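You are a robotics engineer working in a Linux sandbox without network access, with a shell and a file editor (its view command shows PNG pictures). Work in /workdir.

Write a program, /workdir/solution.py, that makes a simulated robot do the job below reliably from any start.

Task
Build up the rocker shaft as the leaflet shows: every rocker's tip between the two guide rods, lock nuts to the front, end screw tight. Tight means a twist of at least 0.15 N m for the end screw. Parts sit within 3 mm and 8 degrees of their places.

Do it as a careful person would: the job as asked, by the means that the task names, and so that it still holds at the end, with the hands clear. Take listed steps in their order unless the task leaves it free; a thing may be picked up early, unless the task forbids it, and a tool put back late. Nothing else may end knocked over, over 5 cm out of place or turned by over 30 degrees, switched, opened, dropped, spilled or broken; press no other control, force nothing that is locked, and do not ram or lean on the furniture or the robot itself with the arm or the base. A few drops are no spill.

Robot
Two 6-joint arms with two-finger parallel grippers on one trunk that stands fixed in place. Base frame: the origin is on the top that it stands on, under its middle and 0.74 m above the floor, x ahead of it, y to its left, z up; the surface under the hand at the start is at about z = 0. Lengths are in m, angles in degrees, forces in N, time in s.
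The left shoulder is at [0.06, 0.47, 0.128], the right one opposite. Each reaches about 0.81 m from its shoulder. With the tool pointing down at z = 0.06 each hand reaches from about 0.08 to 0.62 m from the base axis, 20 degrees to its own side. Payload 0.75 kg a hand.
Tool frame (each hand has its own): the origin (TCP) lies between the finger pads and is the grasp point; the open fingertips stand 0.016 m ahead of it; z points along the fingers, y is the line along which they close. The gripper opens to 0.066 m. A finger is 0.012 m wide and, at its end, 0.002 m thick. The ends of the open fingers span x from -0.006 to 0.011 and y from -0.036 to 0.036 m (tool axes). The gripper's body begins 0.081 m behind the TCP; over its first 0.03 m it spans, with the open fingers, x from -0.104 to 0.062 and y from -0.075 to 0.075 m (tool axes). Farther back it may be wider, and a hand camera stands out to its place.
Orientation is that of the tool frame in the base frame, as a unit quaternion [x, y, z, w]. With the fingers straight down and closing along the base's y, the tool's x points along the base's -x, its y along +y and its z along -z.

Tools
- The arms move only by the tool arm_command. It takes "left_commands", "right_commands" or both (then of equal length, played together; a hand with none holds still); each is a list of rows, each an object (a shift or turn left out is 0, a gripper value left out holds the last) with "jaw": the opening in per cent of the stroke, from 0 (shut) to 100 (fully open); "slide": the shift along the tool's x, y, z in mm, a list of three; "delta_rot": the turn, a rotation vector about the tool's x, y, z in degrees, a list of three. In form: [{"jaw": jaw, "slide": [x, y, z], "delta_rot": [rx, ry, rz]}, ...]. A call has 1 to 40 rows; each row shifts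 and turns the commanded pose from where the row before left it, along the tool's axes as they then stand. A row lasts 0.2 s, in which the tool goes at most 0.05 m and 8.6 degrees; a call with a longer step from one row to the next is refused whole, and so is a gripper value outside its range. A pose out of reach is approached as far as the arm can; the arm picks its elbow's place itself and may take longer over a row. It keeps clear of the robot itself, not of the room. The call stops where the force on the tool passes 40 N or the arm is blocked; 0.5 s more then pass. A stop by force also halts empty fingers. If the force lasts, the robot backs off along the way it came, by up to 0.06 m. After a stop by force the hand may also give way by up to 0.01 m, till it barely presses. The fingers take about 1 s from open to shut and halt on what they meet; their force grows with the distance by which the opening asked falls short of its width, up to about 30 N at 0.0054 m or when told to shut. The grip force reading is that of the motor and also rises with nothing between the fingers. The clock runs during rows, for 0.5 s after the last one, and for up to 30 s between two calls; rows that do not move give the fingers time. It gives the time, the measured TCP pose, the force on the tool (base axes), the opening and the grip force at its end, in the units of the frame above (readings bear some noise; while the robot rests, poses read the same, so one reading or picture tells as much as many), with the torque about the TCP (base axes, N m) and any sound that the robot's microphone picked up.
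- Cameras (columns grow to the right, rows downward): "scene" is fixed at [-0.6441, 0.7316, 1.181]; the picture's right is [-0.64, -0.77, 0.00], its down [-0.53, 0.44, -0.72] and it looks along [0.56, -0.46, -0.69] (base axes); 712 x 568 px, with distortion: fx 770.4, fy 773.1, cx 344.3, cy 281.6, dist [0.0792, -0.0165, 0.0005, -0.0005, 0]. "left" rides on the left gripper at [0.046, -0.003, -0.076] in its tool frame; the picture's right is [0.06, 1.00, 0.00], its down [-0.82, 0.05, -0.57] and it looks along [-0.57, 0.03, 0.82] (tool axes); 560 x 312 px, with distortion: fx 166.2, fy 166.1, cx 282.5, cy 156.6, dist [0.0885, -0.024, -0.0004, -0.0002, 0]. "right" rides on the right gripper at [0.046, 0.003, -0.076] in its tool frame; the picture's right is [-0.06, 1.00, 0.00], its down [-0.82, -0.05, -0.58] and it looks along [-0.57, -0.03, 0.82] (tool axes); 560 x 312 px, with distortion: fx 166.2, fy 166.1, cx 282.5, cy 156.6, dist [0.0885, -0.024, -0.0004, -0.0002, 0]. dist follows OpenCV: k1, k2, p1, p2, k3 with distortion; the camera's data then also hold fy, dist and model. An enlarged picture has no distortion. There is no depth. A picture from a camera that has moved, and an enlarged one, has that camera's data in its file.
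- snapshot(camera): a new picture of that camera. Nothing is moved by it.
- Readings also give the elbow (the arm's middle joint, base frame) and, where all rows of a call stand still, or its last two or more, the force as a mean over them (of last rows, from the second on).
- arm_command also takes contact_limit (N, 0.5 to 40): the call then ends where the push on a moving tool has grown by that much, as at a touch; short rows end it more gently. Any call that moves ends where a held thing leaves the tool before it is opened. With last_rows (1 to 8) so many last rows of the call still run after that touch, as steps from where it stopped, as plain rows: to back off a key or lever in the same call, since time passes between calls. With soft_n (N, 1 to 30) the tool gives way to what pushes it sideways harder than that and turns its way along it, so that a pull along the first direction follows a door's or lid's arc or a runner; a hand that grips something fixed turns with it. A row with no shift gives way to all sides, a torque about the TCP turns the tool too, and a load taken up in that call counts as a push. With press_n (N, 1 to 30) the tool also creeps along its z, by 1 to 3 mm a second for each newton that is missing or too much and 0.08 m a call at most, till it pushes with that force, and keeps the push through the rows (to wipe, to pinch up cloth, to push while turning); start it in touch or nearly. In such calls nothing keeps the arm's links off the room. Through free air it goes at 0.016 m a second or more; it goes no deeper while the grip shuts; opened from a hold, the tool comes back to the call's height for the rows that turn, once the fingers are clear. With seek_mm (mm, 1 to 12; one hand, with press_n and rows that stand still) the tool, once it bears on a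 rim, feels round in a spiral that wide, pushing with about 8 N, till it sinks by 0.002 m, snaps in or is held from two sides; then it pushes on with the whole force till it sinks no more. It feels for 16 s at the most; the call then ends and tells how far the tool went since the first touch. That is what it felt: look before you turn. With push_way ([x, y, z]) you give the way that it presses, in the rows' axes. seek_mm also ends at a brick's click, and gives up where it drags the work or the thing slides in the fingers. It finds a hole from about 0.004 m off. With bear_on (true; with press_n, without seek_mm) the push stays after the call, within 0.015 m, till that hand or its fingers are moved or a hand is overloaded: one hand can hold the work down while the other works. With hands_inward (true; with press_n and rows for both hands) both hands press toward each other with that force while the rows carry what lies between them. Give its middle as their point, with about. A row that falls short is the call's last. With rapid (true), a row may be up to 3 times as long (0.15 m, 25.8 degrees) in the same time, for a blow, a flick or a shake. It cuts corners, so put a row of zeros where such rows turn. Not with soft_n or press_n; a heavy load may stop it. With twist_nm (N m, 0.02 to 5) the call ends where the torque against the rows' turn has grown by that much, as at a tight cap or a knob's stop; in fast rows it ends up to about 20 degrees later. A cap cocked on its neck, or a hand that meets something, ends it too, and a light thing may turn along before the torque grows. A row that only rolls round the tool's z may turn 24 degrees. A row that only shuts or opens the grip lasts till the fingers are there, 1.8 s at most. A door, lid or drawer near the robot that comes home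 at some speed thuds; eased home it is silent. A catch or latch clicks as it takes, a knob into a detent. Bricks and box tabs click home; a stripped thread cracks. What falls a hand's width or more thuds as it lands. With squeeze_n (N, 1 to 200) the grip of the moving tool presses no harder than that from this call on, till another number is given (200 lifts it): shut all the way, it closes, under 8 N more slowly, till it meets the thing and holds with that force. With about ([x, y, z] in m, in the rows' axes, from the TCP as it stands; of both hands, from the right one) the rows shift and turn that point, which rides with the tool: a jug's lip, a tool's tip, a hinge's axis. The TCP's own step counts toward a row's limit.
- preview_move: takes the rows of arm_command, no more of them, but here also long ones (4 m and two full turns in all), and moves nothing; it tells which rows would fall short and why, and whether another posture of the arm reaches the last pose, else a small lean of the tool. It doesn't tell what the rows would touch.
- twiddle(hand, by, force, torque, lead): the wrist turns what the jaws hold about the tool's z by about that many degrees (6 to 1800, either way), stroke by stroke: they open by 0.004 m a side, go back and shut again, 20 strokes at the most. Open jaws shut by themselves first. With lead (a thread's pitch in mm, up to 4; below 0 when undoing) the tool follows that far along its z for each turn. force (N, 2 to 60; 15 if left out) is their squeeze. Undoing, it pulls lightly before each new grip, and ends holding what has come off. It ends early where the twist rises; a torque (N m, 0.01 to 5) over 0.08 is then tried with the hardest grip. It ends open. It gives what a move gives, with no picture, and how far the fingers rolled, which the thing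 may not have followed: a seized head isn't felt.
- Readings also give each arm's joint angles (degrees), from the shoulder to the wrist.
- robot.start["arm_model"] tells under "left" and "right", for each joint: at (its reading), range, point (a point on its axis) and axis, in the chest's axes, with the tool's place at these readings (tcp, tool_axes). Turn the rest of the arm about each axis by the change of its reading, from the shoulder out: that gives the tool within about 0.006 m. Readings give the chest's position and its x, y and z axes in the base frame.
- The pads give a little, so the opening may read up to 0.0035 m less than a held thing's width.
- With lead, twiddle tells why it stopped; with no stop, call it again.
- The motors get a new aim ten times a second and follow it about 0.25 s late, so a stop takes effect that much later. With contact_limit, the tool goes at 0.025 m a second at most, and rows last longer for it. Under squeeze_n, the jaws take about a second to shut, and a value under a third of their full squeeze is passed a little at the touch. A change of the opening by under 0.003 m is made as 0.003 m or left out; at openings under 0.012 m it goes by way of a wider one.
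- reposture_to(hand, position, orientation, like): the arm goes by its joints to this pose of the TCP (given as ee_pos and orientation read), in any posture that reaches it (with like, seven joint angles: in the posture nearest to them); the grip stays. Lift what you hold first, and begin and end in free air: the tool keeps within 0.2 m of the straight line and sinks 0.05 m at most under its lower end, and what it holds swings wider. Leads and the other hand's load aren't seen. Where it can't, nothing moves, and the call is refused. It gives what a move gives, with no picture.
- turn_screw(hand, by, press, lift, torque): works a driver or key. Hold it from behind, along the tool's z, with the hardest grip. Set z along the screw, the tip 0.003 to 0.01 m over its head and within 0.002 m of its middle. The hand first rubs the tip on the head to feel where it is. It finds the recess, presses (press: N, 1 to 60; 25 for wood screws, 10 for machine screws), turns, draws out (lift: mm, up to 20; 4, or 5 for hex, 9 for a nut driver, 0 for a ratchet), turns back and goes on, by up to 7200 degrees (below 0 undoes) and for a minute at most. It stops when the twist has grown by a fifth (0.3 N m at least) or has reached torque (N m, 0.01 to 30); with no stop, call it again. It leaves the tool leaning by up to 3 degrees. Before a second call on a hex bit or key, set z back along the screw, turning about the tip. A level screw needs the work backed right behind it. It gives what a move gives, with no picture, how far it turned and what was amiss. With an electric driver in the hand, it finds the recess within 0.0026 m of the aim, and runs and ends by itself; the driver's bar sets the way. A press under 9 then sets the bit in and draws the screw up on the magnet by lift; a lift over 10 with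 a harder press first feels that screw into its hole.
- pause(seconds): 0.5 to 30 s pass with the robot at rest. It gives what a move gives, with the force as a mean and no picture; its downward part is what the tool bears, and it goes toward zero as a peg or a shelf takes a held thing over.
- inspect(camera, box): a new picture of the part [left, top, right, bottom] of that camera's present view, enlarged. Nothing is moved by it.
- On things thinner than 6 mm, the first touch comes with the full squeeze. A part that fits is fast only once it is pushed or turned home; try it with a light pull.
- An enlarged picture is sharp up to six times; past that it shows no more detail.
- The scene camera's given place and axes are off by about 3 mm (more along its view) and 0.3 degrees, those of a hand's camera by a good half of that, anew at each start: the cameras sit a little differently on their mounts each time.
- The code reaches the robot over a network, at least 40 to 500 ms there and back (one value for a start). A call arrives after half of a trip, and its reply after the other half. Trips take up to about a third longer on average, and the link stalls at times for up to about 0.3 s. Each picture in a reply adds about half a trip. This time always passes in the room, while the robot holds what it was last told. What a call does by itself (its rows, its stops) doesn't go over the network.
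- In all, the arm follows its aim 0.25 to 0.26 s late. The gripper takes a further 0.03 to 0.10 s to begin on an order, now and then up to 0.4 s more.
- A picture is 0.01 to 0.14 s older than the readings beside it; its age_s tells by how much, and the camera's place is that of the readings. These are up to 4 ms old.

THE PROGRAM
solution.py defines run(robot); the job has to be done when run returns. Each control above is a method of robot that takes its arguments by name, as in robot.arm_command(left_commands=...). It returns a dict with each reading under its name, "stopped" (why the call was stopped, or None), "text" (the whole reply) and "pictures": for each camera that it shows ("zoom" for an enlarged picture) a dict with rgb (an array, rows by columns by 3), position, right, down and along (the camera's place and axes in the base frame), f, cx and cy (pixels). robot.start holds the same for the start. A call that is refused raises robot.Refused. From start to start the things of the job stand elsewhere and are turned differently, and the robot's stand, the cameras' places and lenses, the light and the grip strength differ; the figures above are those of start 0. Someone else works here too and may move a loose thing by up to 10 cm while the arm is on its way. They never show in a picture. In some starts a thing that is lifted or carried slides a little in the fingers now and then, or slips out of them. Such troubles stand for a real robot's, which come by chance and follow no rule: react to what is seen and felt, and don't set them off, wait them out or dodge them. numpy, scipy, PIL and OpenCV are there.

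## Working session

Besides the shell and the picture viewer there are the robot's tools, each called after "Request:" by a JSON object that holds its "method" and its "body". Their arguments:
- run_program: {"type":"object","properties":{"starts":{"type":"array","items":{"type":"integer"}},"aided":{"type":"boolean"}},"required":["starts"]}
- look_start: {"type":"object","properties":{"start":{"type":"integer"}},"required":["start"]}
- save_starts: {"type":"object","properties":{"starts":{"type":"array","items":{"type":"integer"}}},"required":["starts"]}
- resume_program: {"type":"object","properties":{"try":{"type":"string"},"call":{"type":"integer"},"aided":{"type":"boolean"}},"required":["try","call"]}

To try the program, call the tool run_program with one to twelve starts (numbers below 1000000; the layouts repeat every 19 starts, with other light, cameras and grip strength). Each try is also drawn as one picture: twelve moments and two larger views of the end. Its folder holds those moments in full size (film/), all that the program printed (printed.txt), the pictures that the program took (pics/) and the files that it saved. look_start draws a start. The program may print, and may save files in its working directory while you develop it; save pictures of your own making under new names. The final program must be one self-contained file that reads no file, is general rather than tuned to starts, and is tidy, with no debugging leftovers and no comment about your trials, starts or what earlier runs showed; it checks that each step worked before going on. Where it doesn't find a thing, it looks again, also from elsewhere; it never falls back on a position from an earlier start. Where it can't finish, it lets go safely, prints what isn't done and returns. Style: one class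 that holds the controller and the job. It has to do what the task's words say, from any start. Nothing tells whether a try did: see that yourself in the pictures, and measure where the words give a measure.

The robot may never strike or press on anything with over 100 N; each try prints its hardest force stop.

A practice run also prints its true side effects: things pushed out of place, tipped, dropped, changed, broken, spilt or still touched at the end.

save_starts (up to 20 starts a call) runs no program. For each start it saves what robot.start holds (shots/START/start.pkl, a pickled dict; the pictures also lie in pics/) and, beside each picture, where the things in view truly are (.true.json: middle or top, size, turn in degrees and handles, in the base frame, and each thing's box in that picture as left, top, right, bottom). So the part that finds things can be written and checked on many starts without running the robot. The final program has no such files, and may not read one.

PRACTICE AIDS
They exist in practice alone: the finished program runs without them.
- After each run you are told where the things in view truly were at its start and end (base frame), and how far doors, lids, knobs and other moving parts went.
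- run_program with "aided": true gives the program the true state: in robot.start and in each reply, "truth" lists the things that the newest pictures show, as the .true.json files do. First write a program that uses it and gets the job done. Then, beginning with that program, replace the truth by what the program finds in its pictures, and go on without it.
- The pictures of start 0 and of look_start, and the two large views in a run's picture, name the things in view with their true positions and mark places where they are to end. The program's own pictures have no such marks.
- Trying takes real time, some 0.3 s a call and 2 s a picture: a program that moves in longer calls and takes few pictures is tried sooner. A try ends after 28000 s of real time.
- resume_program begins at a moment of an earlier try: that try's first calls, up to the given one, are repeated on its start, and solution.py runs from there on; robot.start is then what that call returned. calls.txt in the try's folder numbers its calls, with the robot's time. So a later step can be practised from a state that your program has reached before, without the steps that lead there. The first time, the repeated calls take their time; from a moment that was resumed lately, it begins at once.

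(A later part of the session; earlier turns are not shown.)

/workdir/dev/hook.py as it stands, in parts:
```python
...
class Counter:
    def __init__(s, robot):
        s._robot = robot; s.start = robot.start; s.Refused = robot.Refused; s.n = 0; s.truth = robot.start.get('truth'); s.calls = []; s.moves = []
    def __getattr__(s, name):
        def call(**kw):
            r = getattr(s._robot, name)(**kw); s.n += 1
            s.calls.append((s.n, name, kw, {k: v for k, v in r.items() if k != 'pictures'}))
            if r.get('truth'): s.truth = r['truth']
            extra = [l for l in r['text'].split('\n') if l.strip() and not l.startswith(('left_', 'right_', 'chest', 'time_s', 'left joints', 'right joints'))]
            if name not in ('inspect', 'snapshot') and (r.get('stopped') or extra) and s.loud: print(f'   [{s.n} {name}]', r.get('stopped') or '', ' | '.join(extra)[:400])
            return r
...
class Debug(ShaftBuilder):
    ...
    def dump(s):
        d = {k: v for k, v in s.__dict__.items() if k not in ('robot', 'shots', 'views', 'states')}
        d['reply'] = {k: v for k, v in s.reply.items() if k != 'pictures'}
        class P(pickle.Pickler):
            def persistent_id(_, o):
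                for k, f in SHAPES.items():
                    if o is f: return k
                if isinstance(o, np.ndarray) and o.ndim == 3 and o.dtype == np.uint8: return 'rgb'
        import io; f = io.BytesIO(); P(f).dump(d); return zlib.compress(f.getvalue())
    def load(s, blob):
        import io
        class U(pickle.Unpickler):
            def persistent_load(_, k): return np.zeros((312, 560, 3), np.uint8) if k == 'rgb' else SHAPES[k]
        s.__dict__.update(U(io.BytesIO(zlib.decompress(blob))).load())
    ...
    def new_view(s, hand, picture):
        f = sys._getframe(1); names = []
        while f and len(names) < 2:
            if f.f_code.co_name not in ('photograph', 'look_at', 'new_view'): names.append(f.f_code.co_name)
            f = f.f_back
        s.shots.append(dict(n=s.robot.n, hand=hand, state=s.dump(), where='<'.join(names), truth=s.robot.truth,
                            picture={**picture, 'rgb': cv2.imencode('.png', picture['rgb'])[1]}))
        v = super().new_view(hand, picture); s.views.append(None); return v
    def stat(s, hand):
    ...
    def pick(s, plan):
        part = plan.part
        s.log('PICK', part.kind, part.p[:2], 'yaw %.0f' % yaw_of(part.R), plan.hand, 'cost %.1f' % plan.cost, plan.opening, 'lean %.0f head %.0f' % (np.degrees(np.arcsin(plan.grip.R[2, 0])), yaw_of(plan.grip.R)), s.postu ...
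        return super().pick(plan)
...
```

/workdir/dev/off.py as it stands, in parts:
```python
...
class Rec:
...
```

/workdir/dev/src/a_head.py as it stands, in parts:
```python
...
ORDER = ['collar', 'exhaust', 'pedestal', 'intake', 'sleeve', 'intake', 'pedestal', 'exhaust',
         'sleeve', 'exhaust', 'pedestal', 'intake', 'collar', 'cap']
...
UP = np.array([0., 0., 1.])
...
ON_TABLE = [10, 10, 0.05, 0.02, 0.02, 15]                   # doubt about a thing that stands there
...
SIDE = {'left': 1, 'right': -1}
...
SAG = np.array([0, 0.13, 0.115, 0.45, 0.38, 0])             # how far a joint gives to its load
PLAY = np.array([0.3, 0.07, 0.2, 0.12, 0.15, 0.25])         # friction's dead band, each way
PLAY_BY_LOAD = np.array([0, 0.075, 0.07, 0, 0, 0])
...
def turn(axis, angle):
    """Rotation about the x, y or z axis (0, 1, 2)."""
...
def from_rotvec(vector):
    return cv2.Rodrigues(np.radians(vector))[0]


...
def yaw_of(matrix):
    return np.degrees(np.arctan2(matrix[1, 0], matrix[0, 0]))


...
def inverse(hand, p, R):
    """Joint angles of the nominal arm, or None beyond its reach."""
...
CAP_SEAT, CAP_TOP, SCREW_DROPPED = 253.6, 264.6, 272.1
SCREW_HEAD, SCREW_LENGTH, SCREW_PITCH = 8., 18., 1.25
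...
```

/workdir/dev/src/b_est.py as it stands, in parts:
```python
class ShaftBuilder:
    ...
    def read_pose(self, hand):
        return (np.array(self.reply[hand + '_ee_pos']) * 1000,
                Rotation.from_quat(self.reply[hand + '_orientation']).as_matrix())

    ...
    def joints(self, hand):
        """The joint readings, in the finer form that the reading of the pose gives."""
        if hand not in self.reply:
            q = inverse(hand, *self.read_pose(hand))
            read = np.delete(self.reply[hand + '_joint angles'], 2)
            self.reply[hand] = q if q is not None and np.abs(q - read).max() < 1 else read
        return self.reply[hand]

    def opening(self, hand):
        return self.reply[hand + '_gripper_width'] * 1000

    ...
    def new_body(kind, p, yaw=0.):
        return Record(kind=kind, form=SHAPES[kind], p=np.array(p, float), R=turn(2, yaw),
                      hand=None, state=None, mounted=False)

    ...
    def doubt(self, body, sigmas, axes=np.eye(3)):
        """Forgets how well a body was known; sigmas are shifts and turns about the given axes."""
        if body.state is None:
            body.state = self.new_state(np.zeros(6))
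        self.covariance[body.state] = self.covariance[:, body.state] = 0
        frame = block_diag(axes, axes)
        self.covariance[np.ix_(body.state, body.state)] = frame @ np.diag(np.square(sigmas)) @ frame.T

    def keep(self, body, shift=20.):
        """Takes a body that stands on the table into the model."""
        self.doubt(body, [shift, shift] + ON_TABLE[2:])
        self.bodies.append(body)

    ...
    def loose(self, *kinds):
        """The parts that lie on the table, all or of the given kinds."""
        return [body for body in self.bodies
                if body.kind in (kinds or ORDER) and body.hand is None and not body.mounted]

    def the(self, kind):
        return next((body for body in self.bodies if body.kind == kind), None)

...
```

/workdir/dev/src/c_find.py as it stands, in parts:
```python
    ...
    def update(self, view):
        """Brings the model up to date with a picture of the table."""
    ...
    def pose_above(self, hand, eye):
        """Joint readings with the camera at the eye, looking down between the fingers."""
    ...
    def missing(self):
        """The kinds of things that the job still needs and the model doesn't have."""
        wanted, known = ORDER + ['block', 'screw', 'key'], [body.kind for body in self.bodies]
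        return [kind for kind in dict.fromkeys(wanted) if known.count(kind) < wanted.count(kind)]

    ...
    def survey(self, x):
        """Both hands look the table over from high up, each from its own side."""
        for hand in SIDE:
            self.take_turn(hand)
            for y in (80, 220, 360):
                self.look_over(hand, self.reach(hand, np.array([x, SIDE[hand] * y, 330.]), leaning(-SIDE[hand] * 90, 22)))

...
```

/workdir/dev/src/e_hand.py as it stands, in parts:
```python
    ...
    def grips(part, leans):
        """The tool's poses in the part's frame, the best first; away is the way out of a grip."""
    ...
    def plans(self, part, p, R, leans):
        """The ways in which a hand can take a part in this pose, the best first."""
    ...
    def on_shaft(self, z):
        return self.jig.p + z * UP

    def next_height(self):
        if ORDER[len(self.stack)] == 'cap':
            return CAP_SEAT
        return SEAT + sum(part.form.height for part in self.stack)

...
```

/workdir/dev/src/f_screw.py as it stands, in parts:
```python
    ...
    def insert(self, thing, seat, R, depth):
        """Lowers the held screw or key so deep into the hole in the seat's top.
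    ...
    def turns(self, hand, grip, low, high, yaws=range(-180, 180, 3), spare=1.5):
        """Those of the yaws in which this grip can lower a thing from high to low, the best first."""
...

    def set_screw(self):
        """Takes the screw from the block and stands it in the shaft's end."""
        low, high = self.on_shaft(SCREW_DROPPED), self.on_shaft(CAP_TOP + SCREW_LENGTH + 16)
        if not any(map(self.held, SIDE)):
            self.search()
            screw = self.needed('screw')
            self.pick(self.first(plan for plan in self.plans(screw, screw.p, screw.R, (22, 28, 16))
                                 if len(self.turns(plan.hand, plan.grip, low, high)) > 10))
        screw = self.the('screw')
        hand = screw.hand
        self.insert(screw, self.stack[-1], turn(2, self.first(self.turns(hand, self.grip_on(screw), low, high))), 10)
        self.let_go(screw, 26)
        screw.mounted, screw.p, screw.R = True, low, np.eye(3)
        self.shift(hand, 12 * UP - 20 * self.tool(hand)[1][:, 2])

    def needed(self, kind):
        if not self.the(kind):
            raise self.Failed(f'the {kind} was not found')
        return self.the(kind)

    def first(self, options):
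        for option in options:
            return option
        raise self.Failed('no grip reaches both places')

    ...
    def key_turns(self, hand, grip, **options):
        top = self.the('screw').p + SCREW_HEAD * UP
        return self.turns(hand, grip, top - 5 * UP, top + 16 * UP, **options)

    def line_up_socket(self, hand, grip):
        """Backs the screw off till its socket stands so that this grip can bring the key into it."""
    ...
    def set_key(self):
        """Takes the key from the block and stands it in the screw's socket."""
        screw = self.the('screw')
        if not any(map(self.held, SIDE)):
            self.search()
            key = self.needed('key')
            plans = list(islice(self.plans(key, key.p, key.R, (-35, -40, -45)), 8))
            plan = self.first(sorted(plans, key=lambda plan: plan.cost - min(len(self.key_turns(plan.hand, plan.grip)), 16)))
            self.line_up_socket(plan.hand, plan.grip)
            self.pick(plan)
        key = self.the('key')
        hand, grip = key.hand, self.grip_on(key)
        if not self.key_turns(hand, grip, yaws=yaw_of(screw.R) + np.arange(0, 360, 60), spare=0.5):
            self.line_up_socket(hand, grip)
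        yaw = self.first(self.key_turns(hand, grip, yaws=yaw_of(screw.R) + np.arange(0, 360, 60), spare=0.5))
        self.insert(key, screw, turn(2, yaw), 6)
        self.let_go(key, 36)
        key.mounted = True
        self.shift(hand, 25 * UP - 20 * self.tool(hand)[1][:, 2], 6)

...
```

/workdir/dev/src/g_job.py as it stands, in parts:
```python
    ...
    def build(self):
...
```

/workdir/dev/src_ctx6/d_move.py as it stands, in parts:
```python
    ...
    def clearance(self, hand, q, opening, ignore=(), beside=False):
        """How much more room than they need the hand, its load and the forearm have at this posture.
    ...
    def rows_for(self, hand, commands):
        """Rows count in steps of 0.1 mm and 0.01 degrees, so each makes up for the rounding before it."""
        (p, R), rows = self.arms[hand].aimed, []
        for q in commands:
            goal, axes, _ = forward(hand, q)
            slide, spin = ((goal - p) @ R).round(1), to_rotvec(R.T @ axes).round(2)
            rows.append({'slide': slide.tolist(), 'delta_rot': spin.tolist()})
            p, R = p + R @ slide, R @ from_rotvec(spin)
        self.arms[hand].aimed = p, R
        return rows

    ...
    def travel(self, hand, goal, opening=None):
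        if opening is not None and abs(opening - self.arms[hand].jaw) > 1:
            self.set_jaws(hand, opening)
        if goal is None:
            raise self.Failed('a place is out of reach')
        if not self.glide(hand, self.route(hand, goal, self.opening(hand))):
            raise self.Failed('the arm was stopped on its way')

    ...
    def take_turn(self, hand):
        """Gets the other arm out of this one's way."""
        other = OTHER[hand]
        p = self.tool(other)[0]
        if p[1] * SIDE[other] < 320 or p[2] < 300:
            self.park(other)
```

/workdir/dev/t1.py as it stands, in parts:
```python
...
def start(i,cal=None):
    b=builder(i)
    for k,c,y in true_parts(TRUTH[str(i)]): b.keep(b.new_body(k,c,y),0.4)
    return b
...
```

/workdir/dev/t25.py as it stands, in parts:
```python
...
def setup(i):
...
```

```bash
cd /workdir/dev; cat t25.py t26.py; cat off.py | head -80; cat jigs.json
```

```text
# planner test on all layouts, from the true places
from off import *
J=json.load(open('jigs.json'))
def truth_all(i):
    out={}
    for cam in ('scene','left','right'):
        for t in json.load(open(f'/workdir/shots/{i}/pics/000_{cam}.true.json'))['things']: out[(t['name'],tuple(t['centre']))]=t
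    return list(out.values())
def setup(i):
    b=builder(i);T=truth_all(i);b.find_leaflet()
    j=J[str(i)] if isinstance(J,dict) else J[i];j=np.array(j,float);xy=j[:2]*(1000 if abs(j[0])<1 else 1)
    b.jig=b.new_body('jig',(*xy,0),j[2]);b.jig.mounted=True;b.bodies.append(b.jig)
    for k,c,y in true_parts(T): b.bodies.append(b.new_body(k,c,y))
    d={t['name']:t for t in T}
    if 'hex key' in d: yaw=d['hex key']['yaw'];p=np.r_[np.array(d['hex key']['centre'][:2])*1000,0]
    else: yaw=d['end screw']['yaw'];p=np.r_[np.array(d['end screw']['centre'][:2])*1000,0]+turn(2,yaw)@[0,70,0]
    k=b.new_body('block',p,yaw);b.bodies+=[k,b.new_body('screw',p+k.R@SCREW_IN_BLOCK,yaw),b.new_body('key',p+KEY_IN_BLOCK,yaw)];b.key_home=k.R
    return b
if __name__=='__main__':
  for i in map(int,sys.argv[1:]):
    b=setup(i);print('==',i,b.jig.p[:2],b.missing(),end=' ');t0=time.time()
    for kind in ORDER:
        if not b.loose(kind): b.bodies.append(b.new_body(kind,(300,200*(1 if kind in ROCKERS else -1)*b.jig.R[0,0],0),yaw_of(b.jig.R)-90))
        b.lifts={h:b.plan_lift(h,kind) for h in SIDE}
        try:
            p=b.choose(kind);x=p.part;d=b.direct_plan(x,x.p,x.R);L=b.lifts[OTHER[p.hand]]
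            print(f"{kind[:3]}:{p.hand[0]}{p.cost:.0f}{'' if d else '*'}{'D' if p.grip.width==48 else ''}"+(f"({L.bottom-b.next_height():.0f})" if L and b.next_height()<164 and L.bottom-b.next_height()>19 else ''),end=' ')
        except b.Failed as e:
            print(kind,'FAIL',[h for h in SIDE if b.lifts[h]],[x.p[:2] for x in b.loose(kind)],end=' ');x=b.loose(kind)[0]
        x.mounted=True;x.p=b.on_shaft(b.next_height());x.R=b.jig.R@turn(2,-90);b.stack.append(x)
    print(round(time.time()-t0),flush=True)
from t25 import *
for i in map(int,sys.argv[1:]):
    b=setup(i);t0=time.time()
    for kind in ORDER:
        if not b.loose(kind): b.bodies.append(b.new_body(kind,(300,200,0)))
        x=b.loose(kind)[0];x.mounted=True;x.p=b.on_shaft(b.next_height());x.R=b.jig.R@turn(2,-90);b.stack.append(x)
    screw,key=b.the('screw'),b.the('key')
    low, high = b.on_shaft(SCREW_DROPPED), b.on_shaft(CAP_TOP + SCREW_LENGTH + 16)
    p=next((plan for plan in b.plans(screw, screw.p, screw.R, (22, 28, 16)) if len(b.turns(plan.hand, plan.grip, low, high)) > 10),None)
    print('==',i,b.jig.p[:2],key.p[:2],round(yaw_of(key.R)),'screw',p and (p.hand,round(p.cost,1)),end=' ')
    screw.mounted=True;screw.p=b.on_shaft(265.5)
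    for pt,d in ((screw.p+8*UP,4),(screw.p+78*UP,7)):
        h,R=b.upright(pt,d);print(h[0],round(np.degrees(np.arccos(-R[2,2]))),end=' ')
    plans = list(islice(b.plans(key, key.p, key.R, (-35, -40, -45)), 8))
    plans=sorted(plans, key=lambda plan: plan.cost - min(len(b.key_turns(plan.hand, plan.grip)), 16))
    print('key',[(p.hand[0],round(p.cost),round(np.degrees(np.arcsin(p.grip.R[2,0]))),3*len(b.key_turns(p.hand,p.grip)),abs(p.grip.R[2,1])>.1) for p in plans[:1]],end=' ')
    key.mounted=True;key.p=b.on_shaft(267.5);out='';out0=''
    for yaw in range(0,360,15):
        key.R=turn(2,yaw)
        ps=[(plan,b.home_turns(plan.hand, plan.grip)) for plan in islice(b.plans(key, key.p, key.R, range(0, -56, -5)),400) if plan.hand==plans[0].hand]
        good=[p for p,t in ps if len(t)>2];same=[p for p,t in ps if sum(abs(wrap(y-yaw_of(b.key_home)))<30 for y in t)>2]
        out+=('-' if not ps else 'x' if not good else 's' if abs(good[0].grip.R[2,1])>.1 else 'o');out0+='.' if not same else 'Y'
    print(out,out0,round(time.time()-t0),flush=True)
# offline helpers
import sys,glob,pickle,json,time
import numpy as np,cv2
np.set_printoptions(suppress=True,linewidth=200,precision=2)
src=''.join(open(f).read() for f in sorted(glob.glob('/workdir/dev/src/*.py')))
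exec(compile(src,'sol','exec'))
TRUTH=json.load(open('/workdir/dev/truth.json'))
KIND={'thrust collar':'collar','exhaust rocker':'exhaust','intake rocker':'intake','shaft pedestal':'pedestal','spacer sleeve':'sleeve','shaft end cap':'cap','end screw':'screw'}
def true_parts(ts):
    out=[]
    for t in ts:
        k=KIND.get(t['name'])
        if k in(None,'screw'): continue
        off={'exhaust':(6,-1),'intake':(6,-1),'pedestal':(0,6)}.get(k,(0,0));c=np.array(t['centre'])*1000-turn(2,t['yaw'])@[*off,0];c[2]=0
        out.append((k,c,t['yaw']))
    return out
def builder(i):
    return ShaftBuilder(Record(start=pickle.load(open(f'/workdir/shots/{i}/start.pkl','rb'))))
def oldview(b,run,name,hand):
    d=pickle.load(open(f'/workdir/runs/{run}/{name}.pkl','rb'));p=d['cam'];p['rgb']=cv2.imread(f'/workdir/runs/{run}/{name}.png')[:,:,::-1]
    if 'dist' in p:
        K=np.array([[p['f'],0,p['cx']],[0,p['fy'],p['cy']],[0,0,1]]);K2=K.copy();K2[1,1]=p['f'];p['rgb']=cv2.undistort(p['rgb'].copy(),K,p['dist'],None,K2)
    b.reply=d['r'];v=b.new_view(hand,p);v.name=name;return v
def overlay(b,v,bodies=None,k=1,text=''):
    im=cv2.resize(v.rgb[:,:,::-1].astype(np.uint8),None,fx=k,fy=k,interpolation=cv2.INTER_CUBIC)
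    for body in (b.bodies if bodies is None else bodies):
        e=b.edges(v,body,True)
        for u in e.pixels: cv2.circle(im,tuple(np.round(((u+.5)*k-.5)*16).astype(int)),10,(0,255,0),-1,cv2.LINE_AA,4)
    cv2.putText(im,getattr(v,'name','')+' '+text,(3,14),0,0.5,(0,255,255));return im
def sheet(ims,cols,out='/workdir/v/a.png',scale=1):
    ims=list(ims)
    while len(ims)%cols: ims.append(ims[0]*0)
    im=np.vstack([np.hstack(ims[k:k+cols]) for k in range(0,len(ims),cols)])
    cv2.imwrite(out,im if scale==1 else cv2.resize(im,None,fx=scale,fy=scale,interpolation=cv2.INTER_AREA))
exec(compile(open('/workdir/dev/hook.py').read(),'hook','exec'))
class Rec:
    def __init__(s,run):
        d=glob.glob(f'/workdir/runs/{run}*') ; assert len(d)==1,d
        s.dir=d[0];s.__dict__.update(pickle.load(open(s.dir+'/rec.pkl','rb')))
    def at(s,blob):
        b=Debug.__new__(Debug);b.robot=Record(n=0,truth=None);b.shots=[];b.views=[];b.states={};b.load(blob);return b
    def view(s,k,b=None):
        sh=s.shots[k]
        if b is None: b=s.at(sh['state'])
        else: b.reply=s.at(sh['state']).reply
        p=dict(sh['picture']);p['rgb']=cv2.imdecode(p['rgb'],1)
        v=ShaftBuilder.new_view(b,sh['hand'],p);v.name=f"{k}:{sh['n']} {sh['where']}";return b,v
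    def after(s,k):
        """view k with the state as it was at the next picture"""
        b,v=s.view(k)
        b2=s.at(s.shots[k+1]['state'] if k+1<len(s.shots) else s.states[max(s.states)]);b2.reply=b.reply
        return b2,v
{"0": [148, 4, 0], "1": [204, 58, 0], "2": [252, 6, 0], "3": [200, 54, 0], "4": [200, 6, 0], "5": [202, 8, 0], "6": [206, 60, 0], "7": [246, 4, 0], "8": [202, 56, 0], "9": [254, 0, 0], "10": [208, 64, 0], "11": [152, 60, 0], "12": [198, 56, 0], "13": [152, -2, 180], "14": [202, 56, 0], "15": [202, 56, 0], "16": [252, 6, 0], "17": [200, 54, 0], "18": [152, 8, 0]}
```

```bash
cd /workdir/dev; cat > t27.py <<'E'
from t25 import *
for i in map(int,sys.argv[1:]):
    b=setup(i);t0=time.time()
    for kind in ORDER:
        if not b.loose(kind): b.bodies.append(b.new_body(kind,(300,200,0)))
        x=b.loose(kind)[0];x.mounted=True;x.p=b.on_shaft(b.next_height());x.R=b.jig.R@turn(2,-90);b.stack.append(x)
    screw,key=b.the('screw'),b.the('key')
    low, high = b.on_shaft(SCREW_DROPPED), b.on_shaft(CAP_TOP + SCREW_LENGTH + 16)
    print('==',i,'jig',b.jig.p[:2],'key',key.p[:2],'screw',screw.p[:2],round(yaw_of(key.R)))
    for lean in (40,34,28,22,16,10,0,-10,-20,-30,-40):
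        ps=list(islice(b.plans(screw,screw.p,screw.R,(lean,)),6))
        print('  ',lean,[(p.hand[0],round(p.cost),len(b.turns(p.hand,p.grip,low,high))) for p in ps])
E
python3 t27.py 6 10 11
```

```text
== 6 jig [206.  60.] key [ 173. -277.] screw [ 112.38 -312.  ] -60
   40 []
   34 []
   28 [('r', 0, 10), ('r', 1, 10)]
   22 [('r', 1, 0), ('r', 1, 0), ('r', 1, 0), ('r', 1, 0), ('r', 1, 0), ('r', 1, 0)]
   16 [('r', 2, 0), ('r', 2, 0), ('r', 2, 0), ('r', 2, 0), ('r', 2, 0), ('r', 3, 0)]
   10 [('r', 4, 0), ('r', 4, 0), ('r', 4, 0), ('r', 4, 0), ('r', 5, 0), ('r', 5, 0)]
   0 [('r', 10, 0), ('r', 10, 0), ('r', 10, 0), ('r', 10, 0), ('r', 10, 0), ('r', 10, 0)]
   -10 [('r', 7, 0), ('r', 7, 0), ('r', 7, 0), ('r', 7, 0), ('r', 7, 0), ('r', 7, 0)]
   -20 [('r', 5, 0), ('r', 5, 0), ('r', 5, 0), ('r', 5, 0), ('r', 5, 0), ('r', 6, 0)]
   -30 [('r', 4, 13)]
   -40 []
== 10 jig [208.  64.] key [ 147. -323.] screw [  83.56 -293.42] -115
   40 [('r', 1, 17)]
   34 [('r', 0, 13)]
   28 [('r', 0, 9), ('r', 0, 9), ('r', 1, 9)]
   22 [('r', 1, 0), ('r', 1, 0), ('r', 1, 0), ('r', 1, 0), ('r', 1, 0), ('r', 2, 0)]
   16 [('r', 2, 0), ('r', 2, 0), ('r', 2, 0), ('r', 3, 0), ('r', 3, 0), ('r', 3, 0)]
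   10 [('r', 5, 0), ('r', 5, 0), ('r', 5, 0), ('r', 5, 0), ('r', 5, 0), ('r', 6, 0)]
   0 []
   -10 [('r', 7, 0), ('r', 7, 0), ('r', 7, 0), ('r', 8, 0), ('r', 8, 0), ('r', 8, 0)]
   -20 [('r', 5, 0), ('r', 5, 0), ('r', 5, 0), ('r', 5, 0), ('r', 5, 0), ('r', 5, 0)]
   -30 [('r', 4, 12), ('r', 5, 12)]
   -40 [('r', 6, 18)]
== 11 jig [152.  60.] key [ 288.71 -269.64] screw [ 220. -283.] -79
   40 [('r', 1, 15), ('r', 1, 15), ('r', 2, 15), ('r', 2, 15), ('r', 3, 15), ('r', 4, 15)]
   34 [('r', 0, 11), ('r', 0, 11), ('r', 1, 11), ('r', 1, 11), ('r', 2, 11), ('r', 2, 11)]
   28 [('r', 0, 6), ('r', 0, 6), ('r', 0, 6), ('r', 0, 6), ('r', 0, 6), ('r', 1, 6)]
   22 [('r', 1, 0), ('r', 1, 0), ('r', 1, 0), ('r', 1, 0), ('r', 1, 0), ('r', 1, 0)]
   16 [('r', 2, 0), ('r', 2, 0), ('r', 2, 0), ('r', 2, 0), ('r', 2, 0), ('r', 2, 0)]
   10 [('r', 4, 0), ('r', 4, 0), ('r', 4, 0), ('r', 4, 0), ('r', 4, 0), ('r', 4, 0)]
   0 [('r', 9, 0), ('r', 9, 0), ('r', 9, 0), ('r', 9, 0), ('r', 9, 0), ('r', 9, 0)]
   -10 [('r', 6, 0), ('r', 6, 0), ('r', 6, 0), ('r', 6, 0), ('r', 6, 0), ('r', 6, 0)]
   -20 [('r', 3, 0), ('r', 3, 0), ('r', 4, 0), ('r', 4, 0), ('r', 4, 0), ('r', 4, 0)]
   -30 [('r', 4, 7), ('r', 4, 7), ('r', 4, 7), ('r', 4, 7), ('r', 4, 7), ('r', 4, 7)]
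   -40 [('r', 5, 14), ('r', 5, 14), ('r', 5, 14), ('r', 5, 14), ('r', 6, 14), ('r', 7, 14)]
```

```bash
cd /workdir/dev; cat > t28.py <<'E'
from t25 import *
for i in map(int,sys.argv[1:]):
    b=setup(i);t0=time.time()
    for kind in ORDER:
        if not b.loose(kind): b.bodies.append(b.new_body(kind,(300,200,0)))
        x=b.loose(kind)[0];x.mounted=True;x.p=b.on_shaft(b.next_height());x.R=b.jig.R@turn(2,-90);b.stack.append(x)
    screw,key=b.the('screw'),b.the('key')
    screw.mounted=True;screw.p=b.on_shaft(265.5)
    print('==',i,'jig',b.jig.p[:2],'key',key.p[:2],round(yaw_of(key.R)))
    for lean in (40,30,-20,-25,-30,-35,-40,-45,-50):
        ps=list(islice(b.plans(key,key.p,key.R,(lean,)),6))
        print('  ',lean,[(p.hand[0],round(p.cost),'side' if abs(p.grip.R[2,1])>.1 else 'plain',len(b.key_turns(p.hand,p.grip))) for p in ps])
E
python3 t28.py 5 8 10 11 3
```

```text
== 5 jig [202.   8.] key [ 145. -345.] -109
   40 [('r', 1, 'plain', 18), ('r', 9, 'side', 25)]
   30 [('r', 0, 'plain', 11), ('r', 8, 'side', 24)]
   -20 [('r', 4, 'plain', 0), ('r', 12, 'side', 23), ('r', 12, 'side', 23)]
   -25 [('r', 4, 'plain', 6), ('r', 12, 'side', 24), ('r', 12, 'side', 24)]
   -30 [('r', 11, 'side', 24)]
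   -35 [('r', 12, 'side', 24)]
   -40 [('r', 12, 'side', 25)]
   -45 [('r', 14, 'side', 25)]
   -50 [('r', 15, 'side', 26)]
== 8 jig [202.  56.] key [ 149.44 -306.58] -115
   40 [('r', 1, 'plain', 11), ('r', 9, 'side', 20)]
   30 [('r', 0, 'plain', 0), ('r', 8, 'side', 18)]
   -20 [('r', 4, 'plain', 0), ('r', 13, 'side', 16), ('r', 13, 'side', 16)]
   -25 [('r', 3, 'plain', 0), ('r', 12, 'side', 17), ('r', 12, 'side', 17)]
   -30 [('r', 3, 'plain', 0), ('r', 11, 'side', 18), ('r', 12, 'side', 19)]
   -35 [('r', 4, 'plain', 5), ('r', 12, 'side', 19)]
   -40 [('r', 12, 'side', 19)]
   -45 [('r', 14, 'side', 21)]
   -50 [('r', 16, 'side', 21)]
== 10 jig [208.  64.] key [ 147. -323.] -115
   40 [('r', 1, 'plain', 9), ('r', 9, 'side', 19)]
   30 [('r', 0, 'plain', 0), ('r', 8, 'side', 17)]
   -20 [('r', 4, 'plain', 0), ('r', 12, 'side', 16), ('r', 13, 'side', 16)]
   -25 [('r', 3, 'plain', 0), ('r', 12, 'side', 17), ('r', 12, 'side', 17)]
   -30 [('r', 11, 'side', 18)]
   -35 [('r', 12, 'side', 18)]
   -40 [('r', 12, 'side', 19)]
   -45 [('r', 14, 'side', 20)]
   -50 [('r', 15, 'side', 21)]
== 11 jig [152.  60.] key [ 288.71 -269.64] -79
   40 [('r', 1, 'plain', 9), ('r', 2, 'plain', 9), ('r', 11, 'side', 4), ('r', 16, 'side', 16)]
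   30 [('r', 0, 'plain', 0), ('r', 1, 'plain', 0), ('r', 9, 'side', 15), ('r', 9, 'side', 9), ('r', 18, 'side', 15)]
   -20 [('r', 4, 'plain', 0), ('r', 4, 'plain', 0), ('r', 12, 'side', 14), ('r', 12, 'side', 14)]
   -25 [('r', 3, 'plain', 0), ('r', 4, 'plain', 0), ('r', 11, 'side', 15)]
   -30 [('r', 3, 'plain', 0), ('r', 4, 'plain', 0), ('r', 11, 'side', 15)]
   -35 [('r', 4, 'plain', 1), ('r', 4, 'plain', 1), ('r', 11, 'side', 16)]
   -40 [('r', 5, 'plain', 7), ('r', 5, 'plain', 7), ('r', 12, 'side', 17)]
   -45 [('r', 6, 'plain', 11), ('r', 7, 'plain', 11), ('r', 14, 'side', 18)]
   -50 [('r', 8, 'plain', 14), ('r', 9, 'plain', 14), ('r', 16, 'side', 19)]
== 3 jig [200.  54.] key [ 314. -271.] -79
   40 [('r', 1, 'plain', 11), ('r', 2, 'plain', 11), ('r', 11, 'side', 9), ('r', 11, 'side', 9), ('r', 15, 'side', 19)]
   30 [('r', 0, 'plain', 0), ('r', 1, 'plain', 0), ('r', 9, 'side', 14), ('r', 10, 'side', 14), ('r', 16, 'side', 18)]
   -20 [('r', 4, 'plain', 0), ('r', 4, 'plain', 0), ('r', 12, 'side', 17)]
   -25 [('r', 3, 'plain', 0), ('r', 4, 'plain', 0), ('r', 11, 'side', 17)]
   -30 [('r', 3, 'plain', 0), ('r', 4, 'plain', 0), ('r', 11, 'side', 19)]
   -35 [('r', 4, 'plain', 6), ('r', 4, 'plain', 6), ('r', 11, 'side', 19)]
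   -40 [('r', 5, 'plain', 11), ('r', 5, 'plain', 11), ('r', 12, 'side', 20)]
   -45 [('r', 6, 'plain', 15), ('r', 7, 'plain', 15), ('r', 14, 'side', 21)]
   -50 [('r', 8, 'plain', 17), ('r', 9, 'plain', 17), ('r', 16, 'side', 22)]
```

```bash
cd /workdir; df -h . | tail -1; du -sh runs; du -sh runs/032_start7 runs/030*; ls runs/030*; ls runs/030*/pics | head; cat dev/res.py; cat dev/show.py
```

```text
/dev/vda        252G  2.2G   79G   3% /
692M	runs
19M	runs/032_start7
31M	runs/030_start7
calls.txt
film
film.png
pics
printed.txt
rec.pkl
solution.py
710_zoom.json
710_zoom.png
715_zoom.json
715_zoom.png
716_zoom.json
716_zoom.png
718_zoom.json
718_zoom.png
722_zoom.json
722_zoom.png
# res.py RUN CALL -> prints RESUME line to /workdir/dev/resume.txt
from off import *
r=Rec(sys.argv[1]);n=int(sys.argv[2])
blob=r.states[n] if n in r.states else next(s['state'] for s in r.shots if s['n']==n)
open('/workdir/dev/resume.txt','w').write('\n\nRESUME = (%d, %r)\n'%(n,base64.b85encode(blob).decode()))
# show.py RUN cols scale mode(raw|pre|post) idx...
from off import *
r=Rec(sys.argv[1]);cols=int(sys.argv[2]);sc=float(sys.argv[3]);mode=sys.argv[4]
idx=[]
for a in sys.argv[5:]:
    idx+=list(range(*map(int,a.split(':')))) if ':' in a else [int(a)]
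ims=[]
for k in idx or range(len(r.shots)):
    if k>=len(r.shots): break
    b,v=(r.after if mode=='post' else r.view)(k)
    ims.append(overlay(b,v,[] if mode=='raw' else None,max(sc,1)))
sheet(ims,cols,scale=min(sc,1))
```

```bash
cd /workdir/dev; python3 - <<'E'
from off import *
import os
for name in sorted(os.listdir('/workdir/runs'))[-22:]:
    try: r=Rec(name)
    except Exception as e: print(name,'no rec'); continue
    have=sorted(int(f.split('_')[0]) for f in os.listdir(r.dir+'/pics') if f.endswith('zoom.png'))
    ns=[s['n'] for s in r.shots]
    ok=set(ns)<=set(have)
    s=r.shots[0] if r.shots else None
    same=s and ok and np.array_equal(cv2.imread(f"{r.dir}/pics/{s['n']:03d}_zoom.png")[:,:,::-1],cv2.imdecode(s['picture']['rgb'],1))
    print(name,len(ns),len(have),ok,same,s and len(s['state']))
E
```

```text
011_start7 4 4 False False 3093
012_start7 28 28 False False 3093
013_start7 52 55 False False 3093
014_start7 123 123 False False 3093
015_start7 134 134 False False 3126
016_start7 18 19 False False 123157
017_start7 9 9 False False 122675
018_start7 22 24 False False 122689
019_start7 4 5 False False 135910
020_start7 4 5 False False 135899
021_start7 13 14 False False 135899
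022_start7 12 13 False False 136018
023_start7 2 3 False False 124609
024_start7 12 13 False False 124615
025_start7 10 11 False False 124537
026_start7 47 47 False False 125735
027_start7 36 38 False False 162284
028_start7 0 0 True None None
029_start7 32 33 False False 162506
030_start7 41 42 False False 162525
031_start7 14 15 False False 162507
032_start7 21 22 False False 150183
```

```bash
cd /workdir/dev; python3 - <<'E'
from off import *
import os
for name in ('015','030'):
    r=Rec(name)
    have=sorted(int(f.split('_')[0]) for f in os.listdir(r.dir+'/pics') if f.endswith('zoom.png'))
    ns=[s['n'] for s in r.shots]
    print(ns[:8],have[:8])
    s=r.shots[3];print(np.array_equal(cv2.imread(f"{r.dir}/pics/{s['n']+1:03d}_zoom.png")[:,:,::-1],cv2.imdecode(s['picture']['rgb'],1)) if s['n']+1 in have else None, np.array_equal(cv2.imread(f"{r.dir}/pics/{s['n']-1:03d}_zoom.png")[:,:,::-1],cv2.imdecode(s['picture']['rgb'],1)) if s['n']-1 in have else None)
E
head -5 ../runs/015_start7/calls.txt | cut -c1-200; grep -n inspect ../runs/015_start7/calls.txt | head -5 | cut -c1-200;  grep -n inspect ../runs/030_start7/calls.txt | tail -45 | head -8| cut -c1-200
```

```text
[3, 5, 9, 11, 14, 15, 16, 17] [4, 7, 13, 15, 19, 20, 22, 23]
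None None
[646, 647, 649, 653, 659, 661, 662, 665] [710, 715, 716, 718, 722, 728, 730, 731]
None None
1 0.9 s reposture_to
2 6.1 s arm_command
3 6.4 s inspect
4 11.2 s arm_command
5 11.5 s inspect
3:3 6.4 s inspect
5:5 11.5 s inspect
9:9 24.8 s inspect
11:11 28.7 s inspect
14:14 39.3 s inspect
635:635 1131.4 s inspect
638:638 1135.3 s inspect
640:640 1139.2 s inspect
641:641 1139.9 s inspect
646:646 1151.4 s inspect
647:647 1152.0 s inspect
649:649 1154.5 s inspect
653:653 1159.6 s inspect
```

```bash
cd /workdir/dev; python3 - <<'E'
import re
s=open('hook.py').read()
s=s.replace("""s.n = 0; s.truth = robot.start.get('truth'); s.calls = []; s.moves = []""","""s.n = 0; s.truth = robot.start.get('truth'); s.calls = []; s.moves = []; s.zooms = 0""")
s=s.replace("""r = getattr(s._robot, name)(**kw); s.n += 1
""","""r = getattr(s._robot, name)(**kw); s.n += 1; s.zooms += name == 'inspect'
""")
s=s.replace("""            s.calls.append((s.n, name, kw, {k: v for k, v in r.items() if k != 'pictures'}))""","""            s.calls.append((s.n, name, kw, {k: v for k, v in r.items() if k not in ('pictures', 'truth')}))""")
s=s.replace("""        s.shots.append(dict(n=s.robot.n, hand=hand, state=s.dump(), where='<'.join(names), truth=s.robot.truth,
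                            picture={**picture, 'rgb': cv2.imencode('.png', picture['rgb'])[1]}))
""","""        blob = s.dump(); name = 'states%d.bin' % (len(s.shots) // 100)
        with open(name, 'ab') as f: at = f.tell(); f.write(blob)
        s.shots.append(dict(n=s.robot.n, hand=hand, blob=(name, at, len(blob)), where='<'.join(names), truth=s.robot.truth,
                            picture={**picture, 'rgb': None}, zoom=s.robot.zooms - 1))
""")
s=s.replace("""d['reply'] = {k: v for k, v in s.reply.items() if k != 'pictures'}""","""d['reply'] = {k: v for k, v in s.reply.items() if k not in ('pictures', 'truth')}""")
open('hook.py','w').write(s)
s=open('off.py').read()
s=s.replace("""        s.dir=d[0];s.__dict__.update(pickle.load(open(s.dir+'/rec.pkl','rb')))
""","""        s.dir=d[0];s.__dict__.update(pickle.load(open(s.dir+'/rec.pkl','rb')))
        s.files=sorted(glob.glob(s.dir+'/pics/*_zoom.png'),key=lambda f:int(f.split('/')[-1].split('_')[0]))
    def blob(s,k):
        sh=s.shots[k]
        if 'state' in sh: return sh['state']
        name,at,n=sh['blob'];f=open(s.dir+'/'+name,'rb');f.seek(at);return f.read(n)
""")
s=s.replace("if b is None: b=s.at(sh['state'])","if b is None: b=s.at(s.blob(k))").replace("else: b.reply=s.at(sh['state']).reply","else: b.reply=s.at(s.blob(k)).reply")
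s=s.replace("p['rgb']=cv2.imdecode(p['rgb'],1)","p['rgb']=cv2.imdecode(p['rgb'],1) if p['rgb'] is not None else cv2.imread(s.files[sh['zoom']])[:,:,::-1]")
s=s.replace("b2=s.at(s.shots[k+1]['state'] if","b2=s.at(s.blob(k+1) if")
open('off.py','w').write(s)
s=open('res.py').read()
s=s.replace("next(s['state'] for s in r.shots if s['n']==n)","next(r.blob(k) for k,s in enumerate(r.shots) if s['n']==n)")
open('res.py','w').write(s)

s=open('src/f_screw.py').read()
old=s[s.index("            self.pick(self.first(plan for plan in self.plans(screw, screw.p, screw.R, (22, 28, 16))"):s.index("        screw = self.the('screw')\n        hand = screw.hand")]
s=s.replace(old,"""            self.pick(self.handiest(screw, (22, 28, 34, 40), lambda hand, grip: self.turns(hand, grip, low, high)))
""")
old=s[s.index("            plans = list(islice(self.plans(key, key.p, key.R, (-35, -40, -45)), 8))"):s.index("            self.line_up_socket(plan.hand, plan.grip)")]
s=s.replace(old,"""            plan = self.handiest(key, (-35, -40, -45), self.key_turns)
""")
s=s.replace("""            key = self.needed('key')
            plan =""","""            key = self.needed('key')
            plan =""")
s=s.replace('''    def set_screw(self):
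''','''    def handiest(self, thing, leans, turns):
        """The plan to take a thing up that leaves the hand a good choice of turns where it has to go."""
        plans = [plan for lean in leans for plan in islice(self.plans(thing, thing.p, thing.R, [lean]), 3)]
        choices = [(min(len(turns(plan.hand, plan.grip)), 16), plan) for plan in plans]
        return self.first(plan for count, plan in sorted(choices, key=lambda choice: choice[1].cost - choice[0]) if count)

    def set_screw(self):
''')
open('src/f_screw.py','w').write(s)
E
cat > t26.py <<'E'
from t25 import *
for i in map(int,sys.argv[1:]):
    b=setup(i);t0=time.time()
    for kind in ORDER:
        if not b.loose(kind): b.bodies.append(b.new_body(kind,(300,200,0)))
        x=b.loose(kind)[0];x.mounted=True;x.p=b.on_shaft(b.next_height());x.R=b.jig.R@turn(2,-90);b.stack.append(x)
    screw,key=b.the('screw'),b.the('key')
    low, high = b.on_shaft(SCREW_DROPPED), b.on_shaft(CAP_TOP + SCREW_LENGTH + 16)
    p=b.handiest(screw,(22,28,34,40),lambda hand, grip: b.turns(hand, grip, low, high))
    print('==',i,b.jig.p[:2],key.p[:2],round(yaw_of(key.R)),'screw',(p.hand,round(p.cost,1),round(np.degrees(np.arcsin(p.grip.R[2,0]))),3*len(b.turns(p.hand,p.grip,low,high))),end=' ')
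    screw.mounted=True;screw.p=b.on_shaft(265.5)
    p=b.handiest(key,(-35,-40,-45),b.key_turns)
    print('key',(p.hand[0],round(p.cost),round(np.degrees(np.arcsin(p.grip.R[2,0]))),3*len(b.key_turns(p.hand,p.grip)),abs(p.grip.R[2,1])>.1),round(time.time()-t0),flush=True)
E
(python3 t26.py 0 1 2 3 4 5 6 7 8 9 > /tmp/a.txt 2>&1 & python3 t26.py 10 11 12 13 14 15 16 17 18 > /tmp/b.txt 2>&1; wait; cat /tmp/a.txt /tmp/b.txt)
```

```text
== 0 [148.   4.] [ 329. -328.] -78 screw ('right', np.float64(0.1), 28, 57) key ('r', 5, -40, 51, np.False_) 1
== 1 [204.  58.] [ 337. -307.] -112 screw ('right', np.float64(1.0), 40, 51) key ('r', 6, -45, 42, np.False_) 0
== 2 [252.   6.] [ 265. -379.] -124 screw ('right', np.float64(0.0), 28, 72) key ('r', 4, -35, 63, np.False_) 0
== 3 [200.  54.] [ 314. -271.] -79 screw ('right', np.float64(0.3), 34, 48) key ('r', 6, -45, 45, np.False_) 0
== 4 [200.   6.] [ 284. -360.] -90 screw ('right', np.float64(0.1), 28, 63) key ('r', 4, -35, 51, np.False_) 0
== 5 [202.   8.] [ 145. -345.] -109 screw ('right', np.float64(0.2), 28, 60) key ('r', 12, -24, 72, np.True_) 0
== 6 [206.  60.] [ 173. -277.] -60 screw ('right', np.float64(0.1), 28, 30) key ('r', 7, -45, 42, np.False_) 0
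== 7 [246.   4.] [ 327. -332.] -95 screw ('right', np.float64(0.1), 28, 72) key ('r', 4, -35, 63, np.False_) 0
== 8 [202.  56.] [ 149.44 -306.58] -115 screw ('right', np.float64(1.1), 40, 54) key ('r', 12, -24, 57, np.True_) 0
== 9 [254.   0.] [ 331. -330.] -61 screw ('right', np.float64(0.0), 28, 75) key ('r', 4, -35, 66, np.False_) 1
== 10 [208.  64.] [ 147. -323.] -115 screw ('right', np.float64(1.1), 40, 51) key ('r', 12, -24, 54, np.True_) 0
== 11 [152.  60.] [ 288.71 -269.64] -79 screw ('right', np.float64(1.1), 40, 45) key ('r', 6, -45, 33, np.False_) 0
== 12 [198.  56.] [ 214. -316.] -64 screw ('right', np.float64(0.1), 28, 36) key ('r', 7, -45, 42, np.False_) 0
== 13 [152.  -2.] [172. 329.] 83 screw ('left', np.float64(0.0), 28, 60) key ('l', 5, -40, 54, np.False_) 0
== 14 [202.  56.] [ 154.44 -275.65] -67 screw ('right', np.float64(0.3), 28, 33) key ('r', 7, -45, 45, np.False_) 0
== 15 [202.  56.] [ 229. -303.] -85 screw ('right', np.float64(1.0), 40, 54) key ('r', 6, -45, 45, np.False_) 0
== 16 [252.   6.] [ 355. -361.] -68 screw ('right', np.float64(0.0), 28, 72) key ('r', 4, -35, 63, np.False_) 1
== 17 [200.  54.] [ 261. -300.] -76 screw ('right', np.float64(0.3), 34, 48) key ('r', 6, -45, 45, np.False_) 0
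== 18 [152.   8.] [ 221. -354.] -115 screw ('right', np.float64(0.0), 28, 54) key ('r', 6, -40, 51, np.False_) 0
```

```bash
cd /workdir/dev; cat > t29.py <<'E'
from t25 import *
b=setup(int(sys.argv[1]))
x=min(b.loose('pedestal'),key=lambda x:x.p[0]);print(x.p,yaw_of(x.R),[(o.kind,o.p[:2]) for o in b.bodies if np.linalg.norm(o.p-x.p)<220])
for hand in SIDE:
  for g in b.grips(x,(-46,-51,-54,-57,-60)):
    q=inverse(hand,x.p+x.R@g.p,x.R@g.R)
    if q is not None and q[0]<82: print(hand,g.width,'lean',round(np.degrees(np.arcsin(g.R[2,0]))),'head',round(yaw_of(x.R@g.R)),q,round(b.clearance(hand,q,g.width+13,[x]),1))
E
python3 t29.py 18; python3 t29.py 13; python3 -c "
import pickle;s=pickle.load(open('/workdir/shots/18/start.pkl','rb'));print(s['arm_model']['right'])"
```

```text
[-18.93 -84.94   0.  ] -81.0 [('trunk', array([0., 0.])), ('jig', array([152.,   8.])), ('pedestal', array([-18.93, -84.94])), ('sleeve', array([  16., -259.])), ('pedestal', array([  93.  , -193.79])), ('pedestal', array([ 162.03, -199.37]))]
left 38 lean -46 head 9 [  80.86   47.58   66.53   48.57   73.61 -107.94] -50.9
left 38 lean -51 head 9 [  79.5    48.93   66.76   53.45   75.26 -111.33] -51.1
left 38 lean -54 head 9 [  78.75   49.86   66.78   56.27   76.4  -113.23] -53.5
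left 38 lean -57 head 9 [  78.05   50.86   66.72   59.02   77.65 -115.02] -50.8
left 38 lean -60 head 9 [  77.4    51.94   66.57   61.7    79.   -116.69] -47.1
right 38 lean -46 head 9 [  78.3    28.48  103.23   44.37   74.2  -133.46] -21.2
right 38 lean -51 head 9 [  76.7    30.85  102.24   47.41   77.61 -136.24] -22.8
right 38 lean -54 head 9 [  75.82   32.35  101.62   49.11   79.69 -137.74] -25.0
right 48 lean -51 head -47 [  81.5    12.23  137.34   99.19   38.03 -139.96] -0.3
right 38 lean -57 head 9 [  75.02   33.9   100.96   50.73   81.81 -139.13] -25.4
right 48 lean -54 head -47 [  80.33   13.52  138.37  103.61   41.44 -145.53] -0.1
right 38 lean -60 head 9 [  74.28   35.48  100.28   52.29   83.94 -140.41] -24.8
right 48 lean -57 head -47 [  79.2    15.01  139.26  107.23   45.12 -150.37] 0.1
right 48 lean -60 head -47 [  78.13   16.71  140.    110.16   48.98 -154.63] -2.2
[-80.75  79.91   0.  ] 119.0 [('trunk', array([0., 0.])), ('sleeve', array([ 76., 183.])), ('pedestal', array([-80.75,  79.91]))]
{'at': [0.0, -19.01, 0.0, 91.04, -0.06, 109.02, -0.33], 'range': [[-175.0, 175.0], [-104.0, 70.0], [0.0, 0.0], [2.0, 178.0], [-175.0, 175.0], [-105.0, 126.0], [-175.0, 175.0]], 'point': [[0.06, -0.47, -0.048], [0.06, -0.47, 0.0], [0.06, -0.47, 0.0], [0.0186, -0.47, 0.3031], [0.2088, -0.47, 0.3648], [0.3039, -0.47, 0.3957], [0.302, -0.4701, 0.2909]], 'axis': [[0.0, 0.0, 1.0], [0.0, 1.0, 0.0], [0.0, 0.0, 0.0], [0.0, 1.0, 0.0], [0.9512, 0.0, 0.3086], [0.0003, 1.0, -0.001], [-0.0182, -0.0009, -0.9998]], 'slides': [False, False, False, False, False, False, False], 'tcp': [0.3004, -0.4702, 0.1959], 'tool_axes': [[-0.9998, -0.0046, 0.0174], [-0.0046, 1.0, -0.0009], [-0.0174, -0.0009, -0.9998]]}
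```

```bash
cd /workdir/dev; cat > e15.py <<'E'


def main(b):
    b.build()
E
cat > mock.py <<'E'
# kinematic dry run of the whole job with perfect sight: mock.py LAYOUTS...
from t25 import *
import off,copy
off.SAG[:]=0;off.PLAY[:]=0;off.PLAY_BY_LOAD[:]=0
class Refused(Exception): pass
class Rob:
    Refused=Refused
    def __init__(s,start):
        s.start=start;s.r={k:v for k,v in start.items() if k!='pictures'};s.t=0;s.n=0;s.pics=0;s.cmd={};s.rolls=0
    def out(s):
        s.n+=1;s.t+=0.8;s.r['time_s']=s.t;return {**s.r,'stopped':None,'text':''}
    def put(s,hand,p,R):
        s.cmd[hand]=p,R;q=inverse(hand,p,R)
        if q is None or q[0]>77.5 or abs(q[5])>175 or q[4]>126: print('   !!reach',hand,q)
        s.r[hand+'_ee_pos']=p/1000;s.r[hand+'_orientation']=Rotation.from_matrix(R).as_quat();s.r[hand+'_joint angles']=np.insert(q,2,0)
    def reposture_to(s,hand,position,orientation,like):
        s.put(hand,np.array(position)*1000,Rotation.from_quat(orientation).as_matrix());return s.out()
    def arm_command(s,squeeze_n=None,**kw):
        (k,rows),=kw.items();hand=k.split('_')[0]
        for row in rows:
            s.t+=0.2
            if 'jaw' in row:
                s.t+=0.8;w=row['jaw']*.66
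                if w==0: w=s.b.width
                s.r[hand+'_gripper_width']=w/1000;continue
            assert np.linalg.norm(row['slide'])<=50 and (np.linalg.norm(row['delta_rot'])<=8.6 or np.linalg.norm(row['delta_rot'][:2])<.1),row
            p,R=s.cmd[hand];s.put(hand,p+R@row['slide'],R@from_rotvec(np.array(row['delta_rot'])))
        return s.out()
class Mock(ShaftBuilder):
    width=13
    def get_bearings(s):
        for hand in SIDE:
            s.take_turn(hand);s.travel(hand,s.pose_above(hand,s.jig.p+420*UP))
        s.survey(220)
    def photograph(s,hand,box): s.robot.pics+=1;s.robot.t+=.4;return None
    def track(s,view,bodies=None): return list(bodies or []),[]
    def update(s,view): pass
    def pick(s,plan): s.width=plan.grip.width;super().pick(plan)
    def gauge_screw(s,screw,hand):
        screw.R=turn(2,(CAP_TOP-screw.p[2])/1.25*-360+s.phase);s.width=13
    def find_standing_key(s,key,hand): pass
    def twist(s,hand): s.robot.rolls+=1;return 0.14 if s.robot.rolls<s.nroll else 0.7
    def recover(s):
        print('   MISHAP',s.step,sys.exc_info()[1],[f.name for f in traceback.extract_tb(sys.exc_info()[2])][1:]);super().recover()
    def persist(s,step,*a):
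        s.step=(step.__name__,a,len(s.stack));t=s.robot.t;c=time.process_time();super().persist(step,*a);s.times.append((step.__name__,s.robot.t-t,time.process_time()-c))
for a in sys.argv[1:]:
    i=int(a);b0=setup(i);rob=Rob(b0.robot.start);b=Mock(rob);rob.b=b;b.times=[]
    rng=np.random.default_rng(i+int(time.time()));b.phase=rng.uniform(0,60);b.nroll=rng.integers(15,45)
    b.bodies,b.jig,b.key_home=b0.bodies,b0.jig,b0.key_home
    for x in b.bodies[2:]: b.doubt(x,ON_TABLE)
    for kind in b.missing():
        while kind in b.missing(): b.keep(b.new_body(kind,(330+60*len(b.missing()),200*b.jig.R[0,0],0),yaw_of(b.jig.R)-90));print('   added',kind)
    print('==',i,flush=True)
    try: b.build()
    except Exception: traceback.print_exc(file=sys.stdout)
    T={}
    for n,t,c in b.times: T[n]=T.get(n,0)+np.array([t,c])
    print('   t %.0f calls %d pics %d'%(rob.t,rob.n,rob.pics),' '.join(f'{n}:{t[0]:.0f}/{t[1]:.0f}' for n,t in T.items()),flush=True)
E
timeout 550 python3 mock.py 7
```

```text
== 7
The rocker shaft is built up and its end screw is tight.
   t 1055 calls 418 pics 166 get_bearings:46/1 mount:688/20 check_seat:6/0 set_screw:42/1 run_screw_down:130/0 set_key:43/1 tighten:43/0 put_key_back:52/1 clear_hands:5/0
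```

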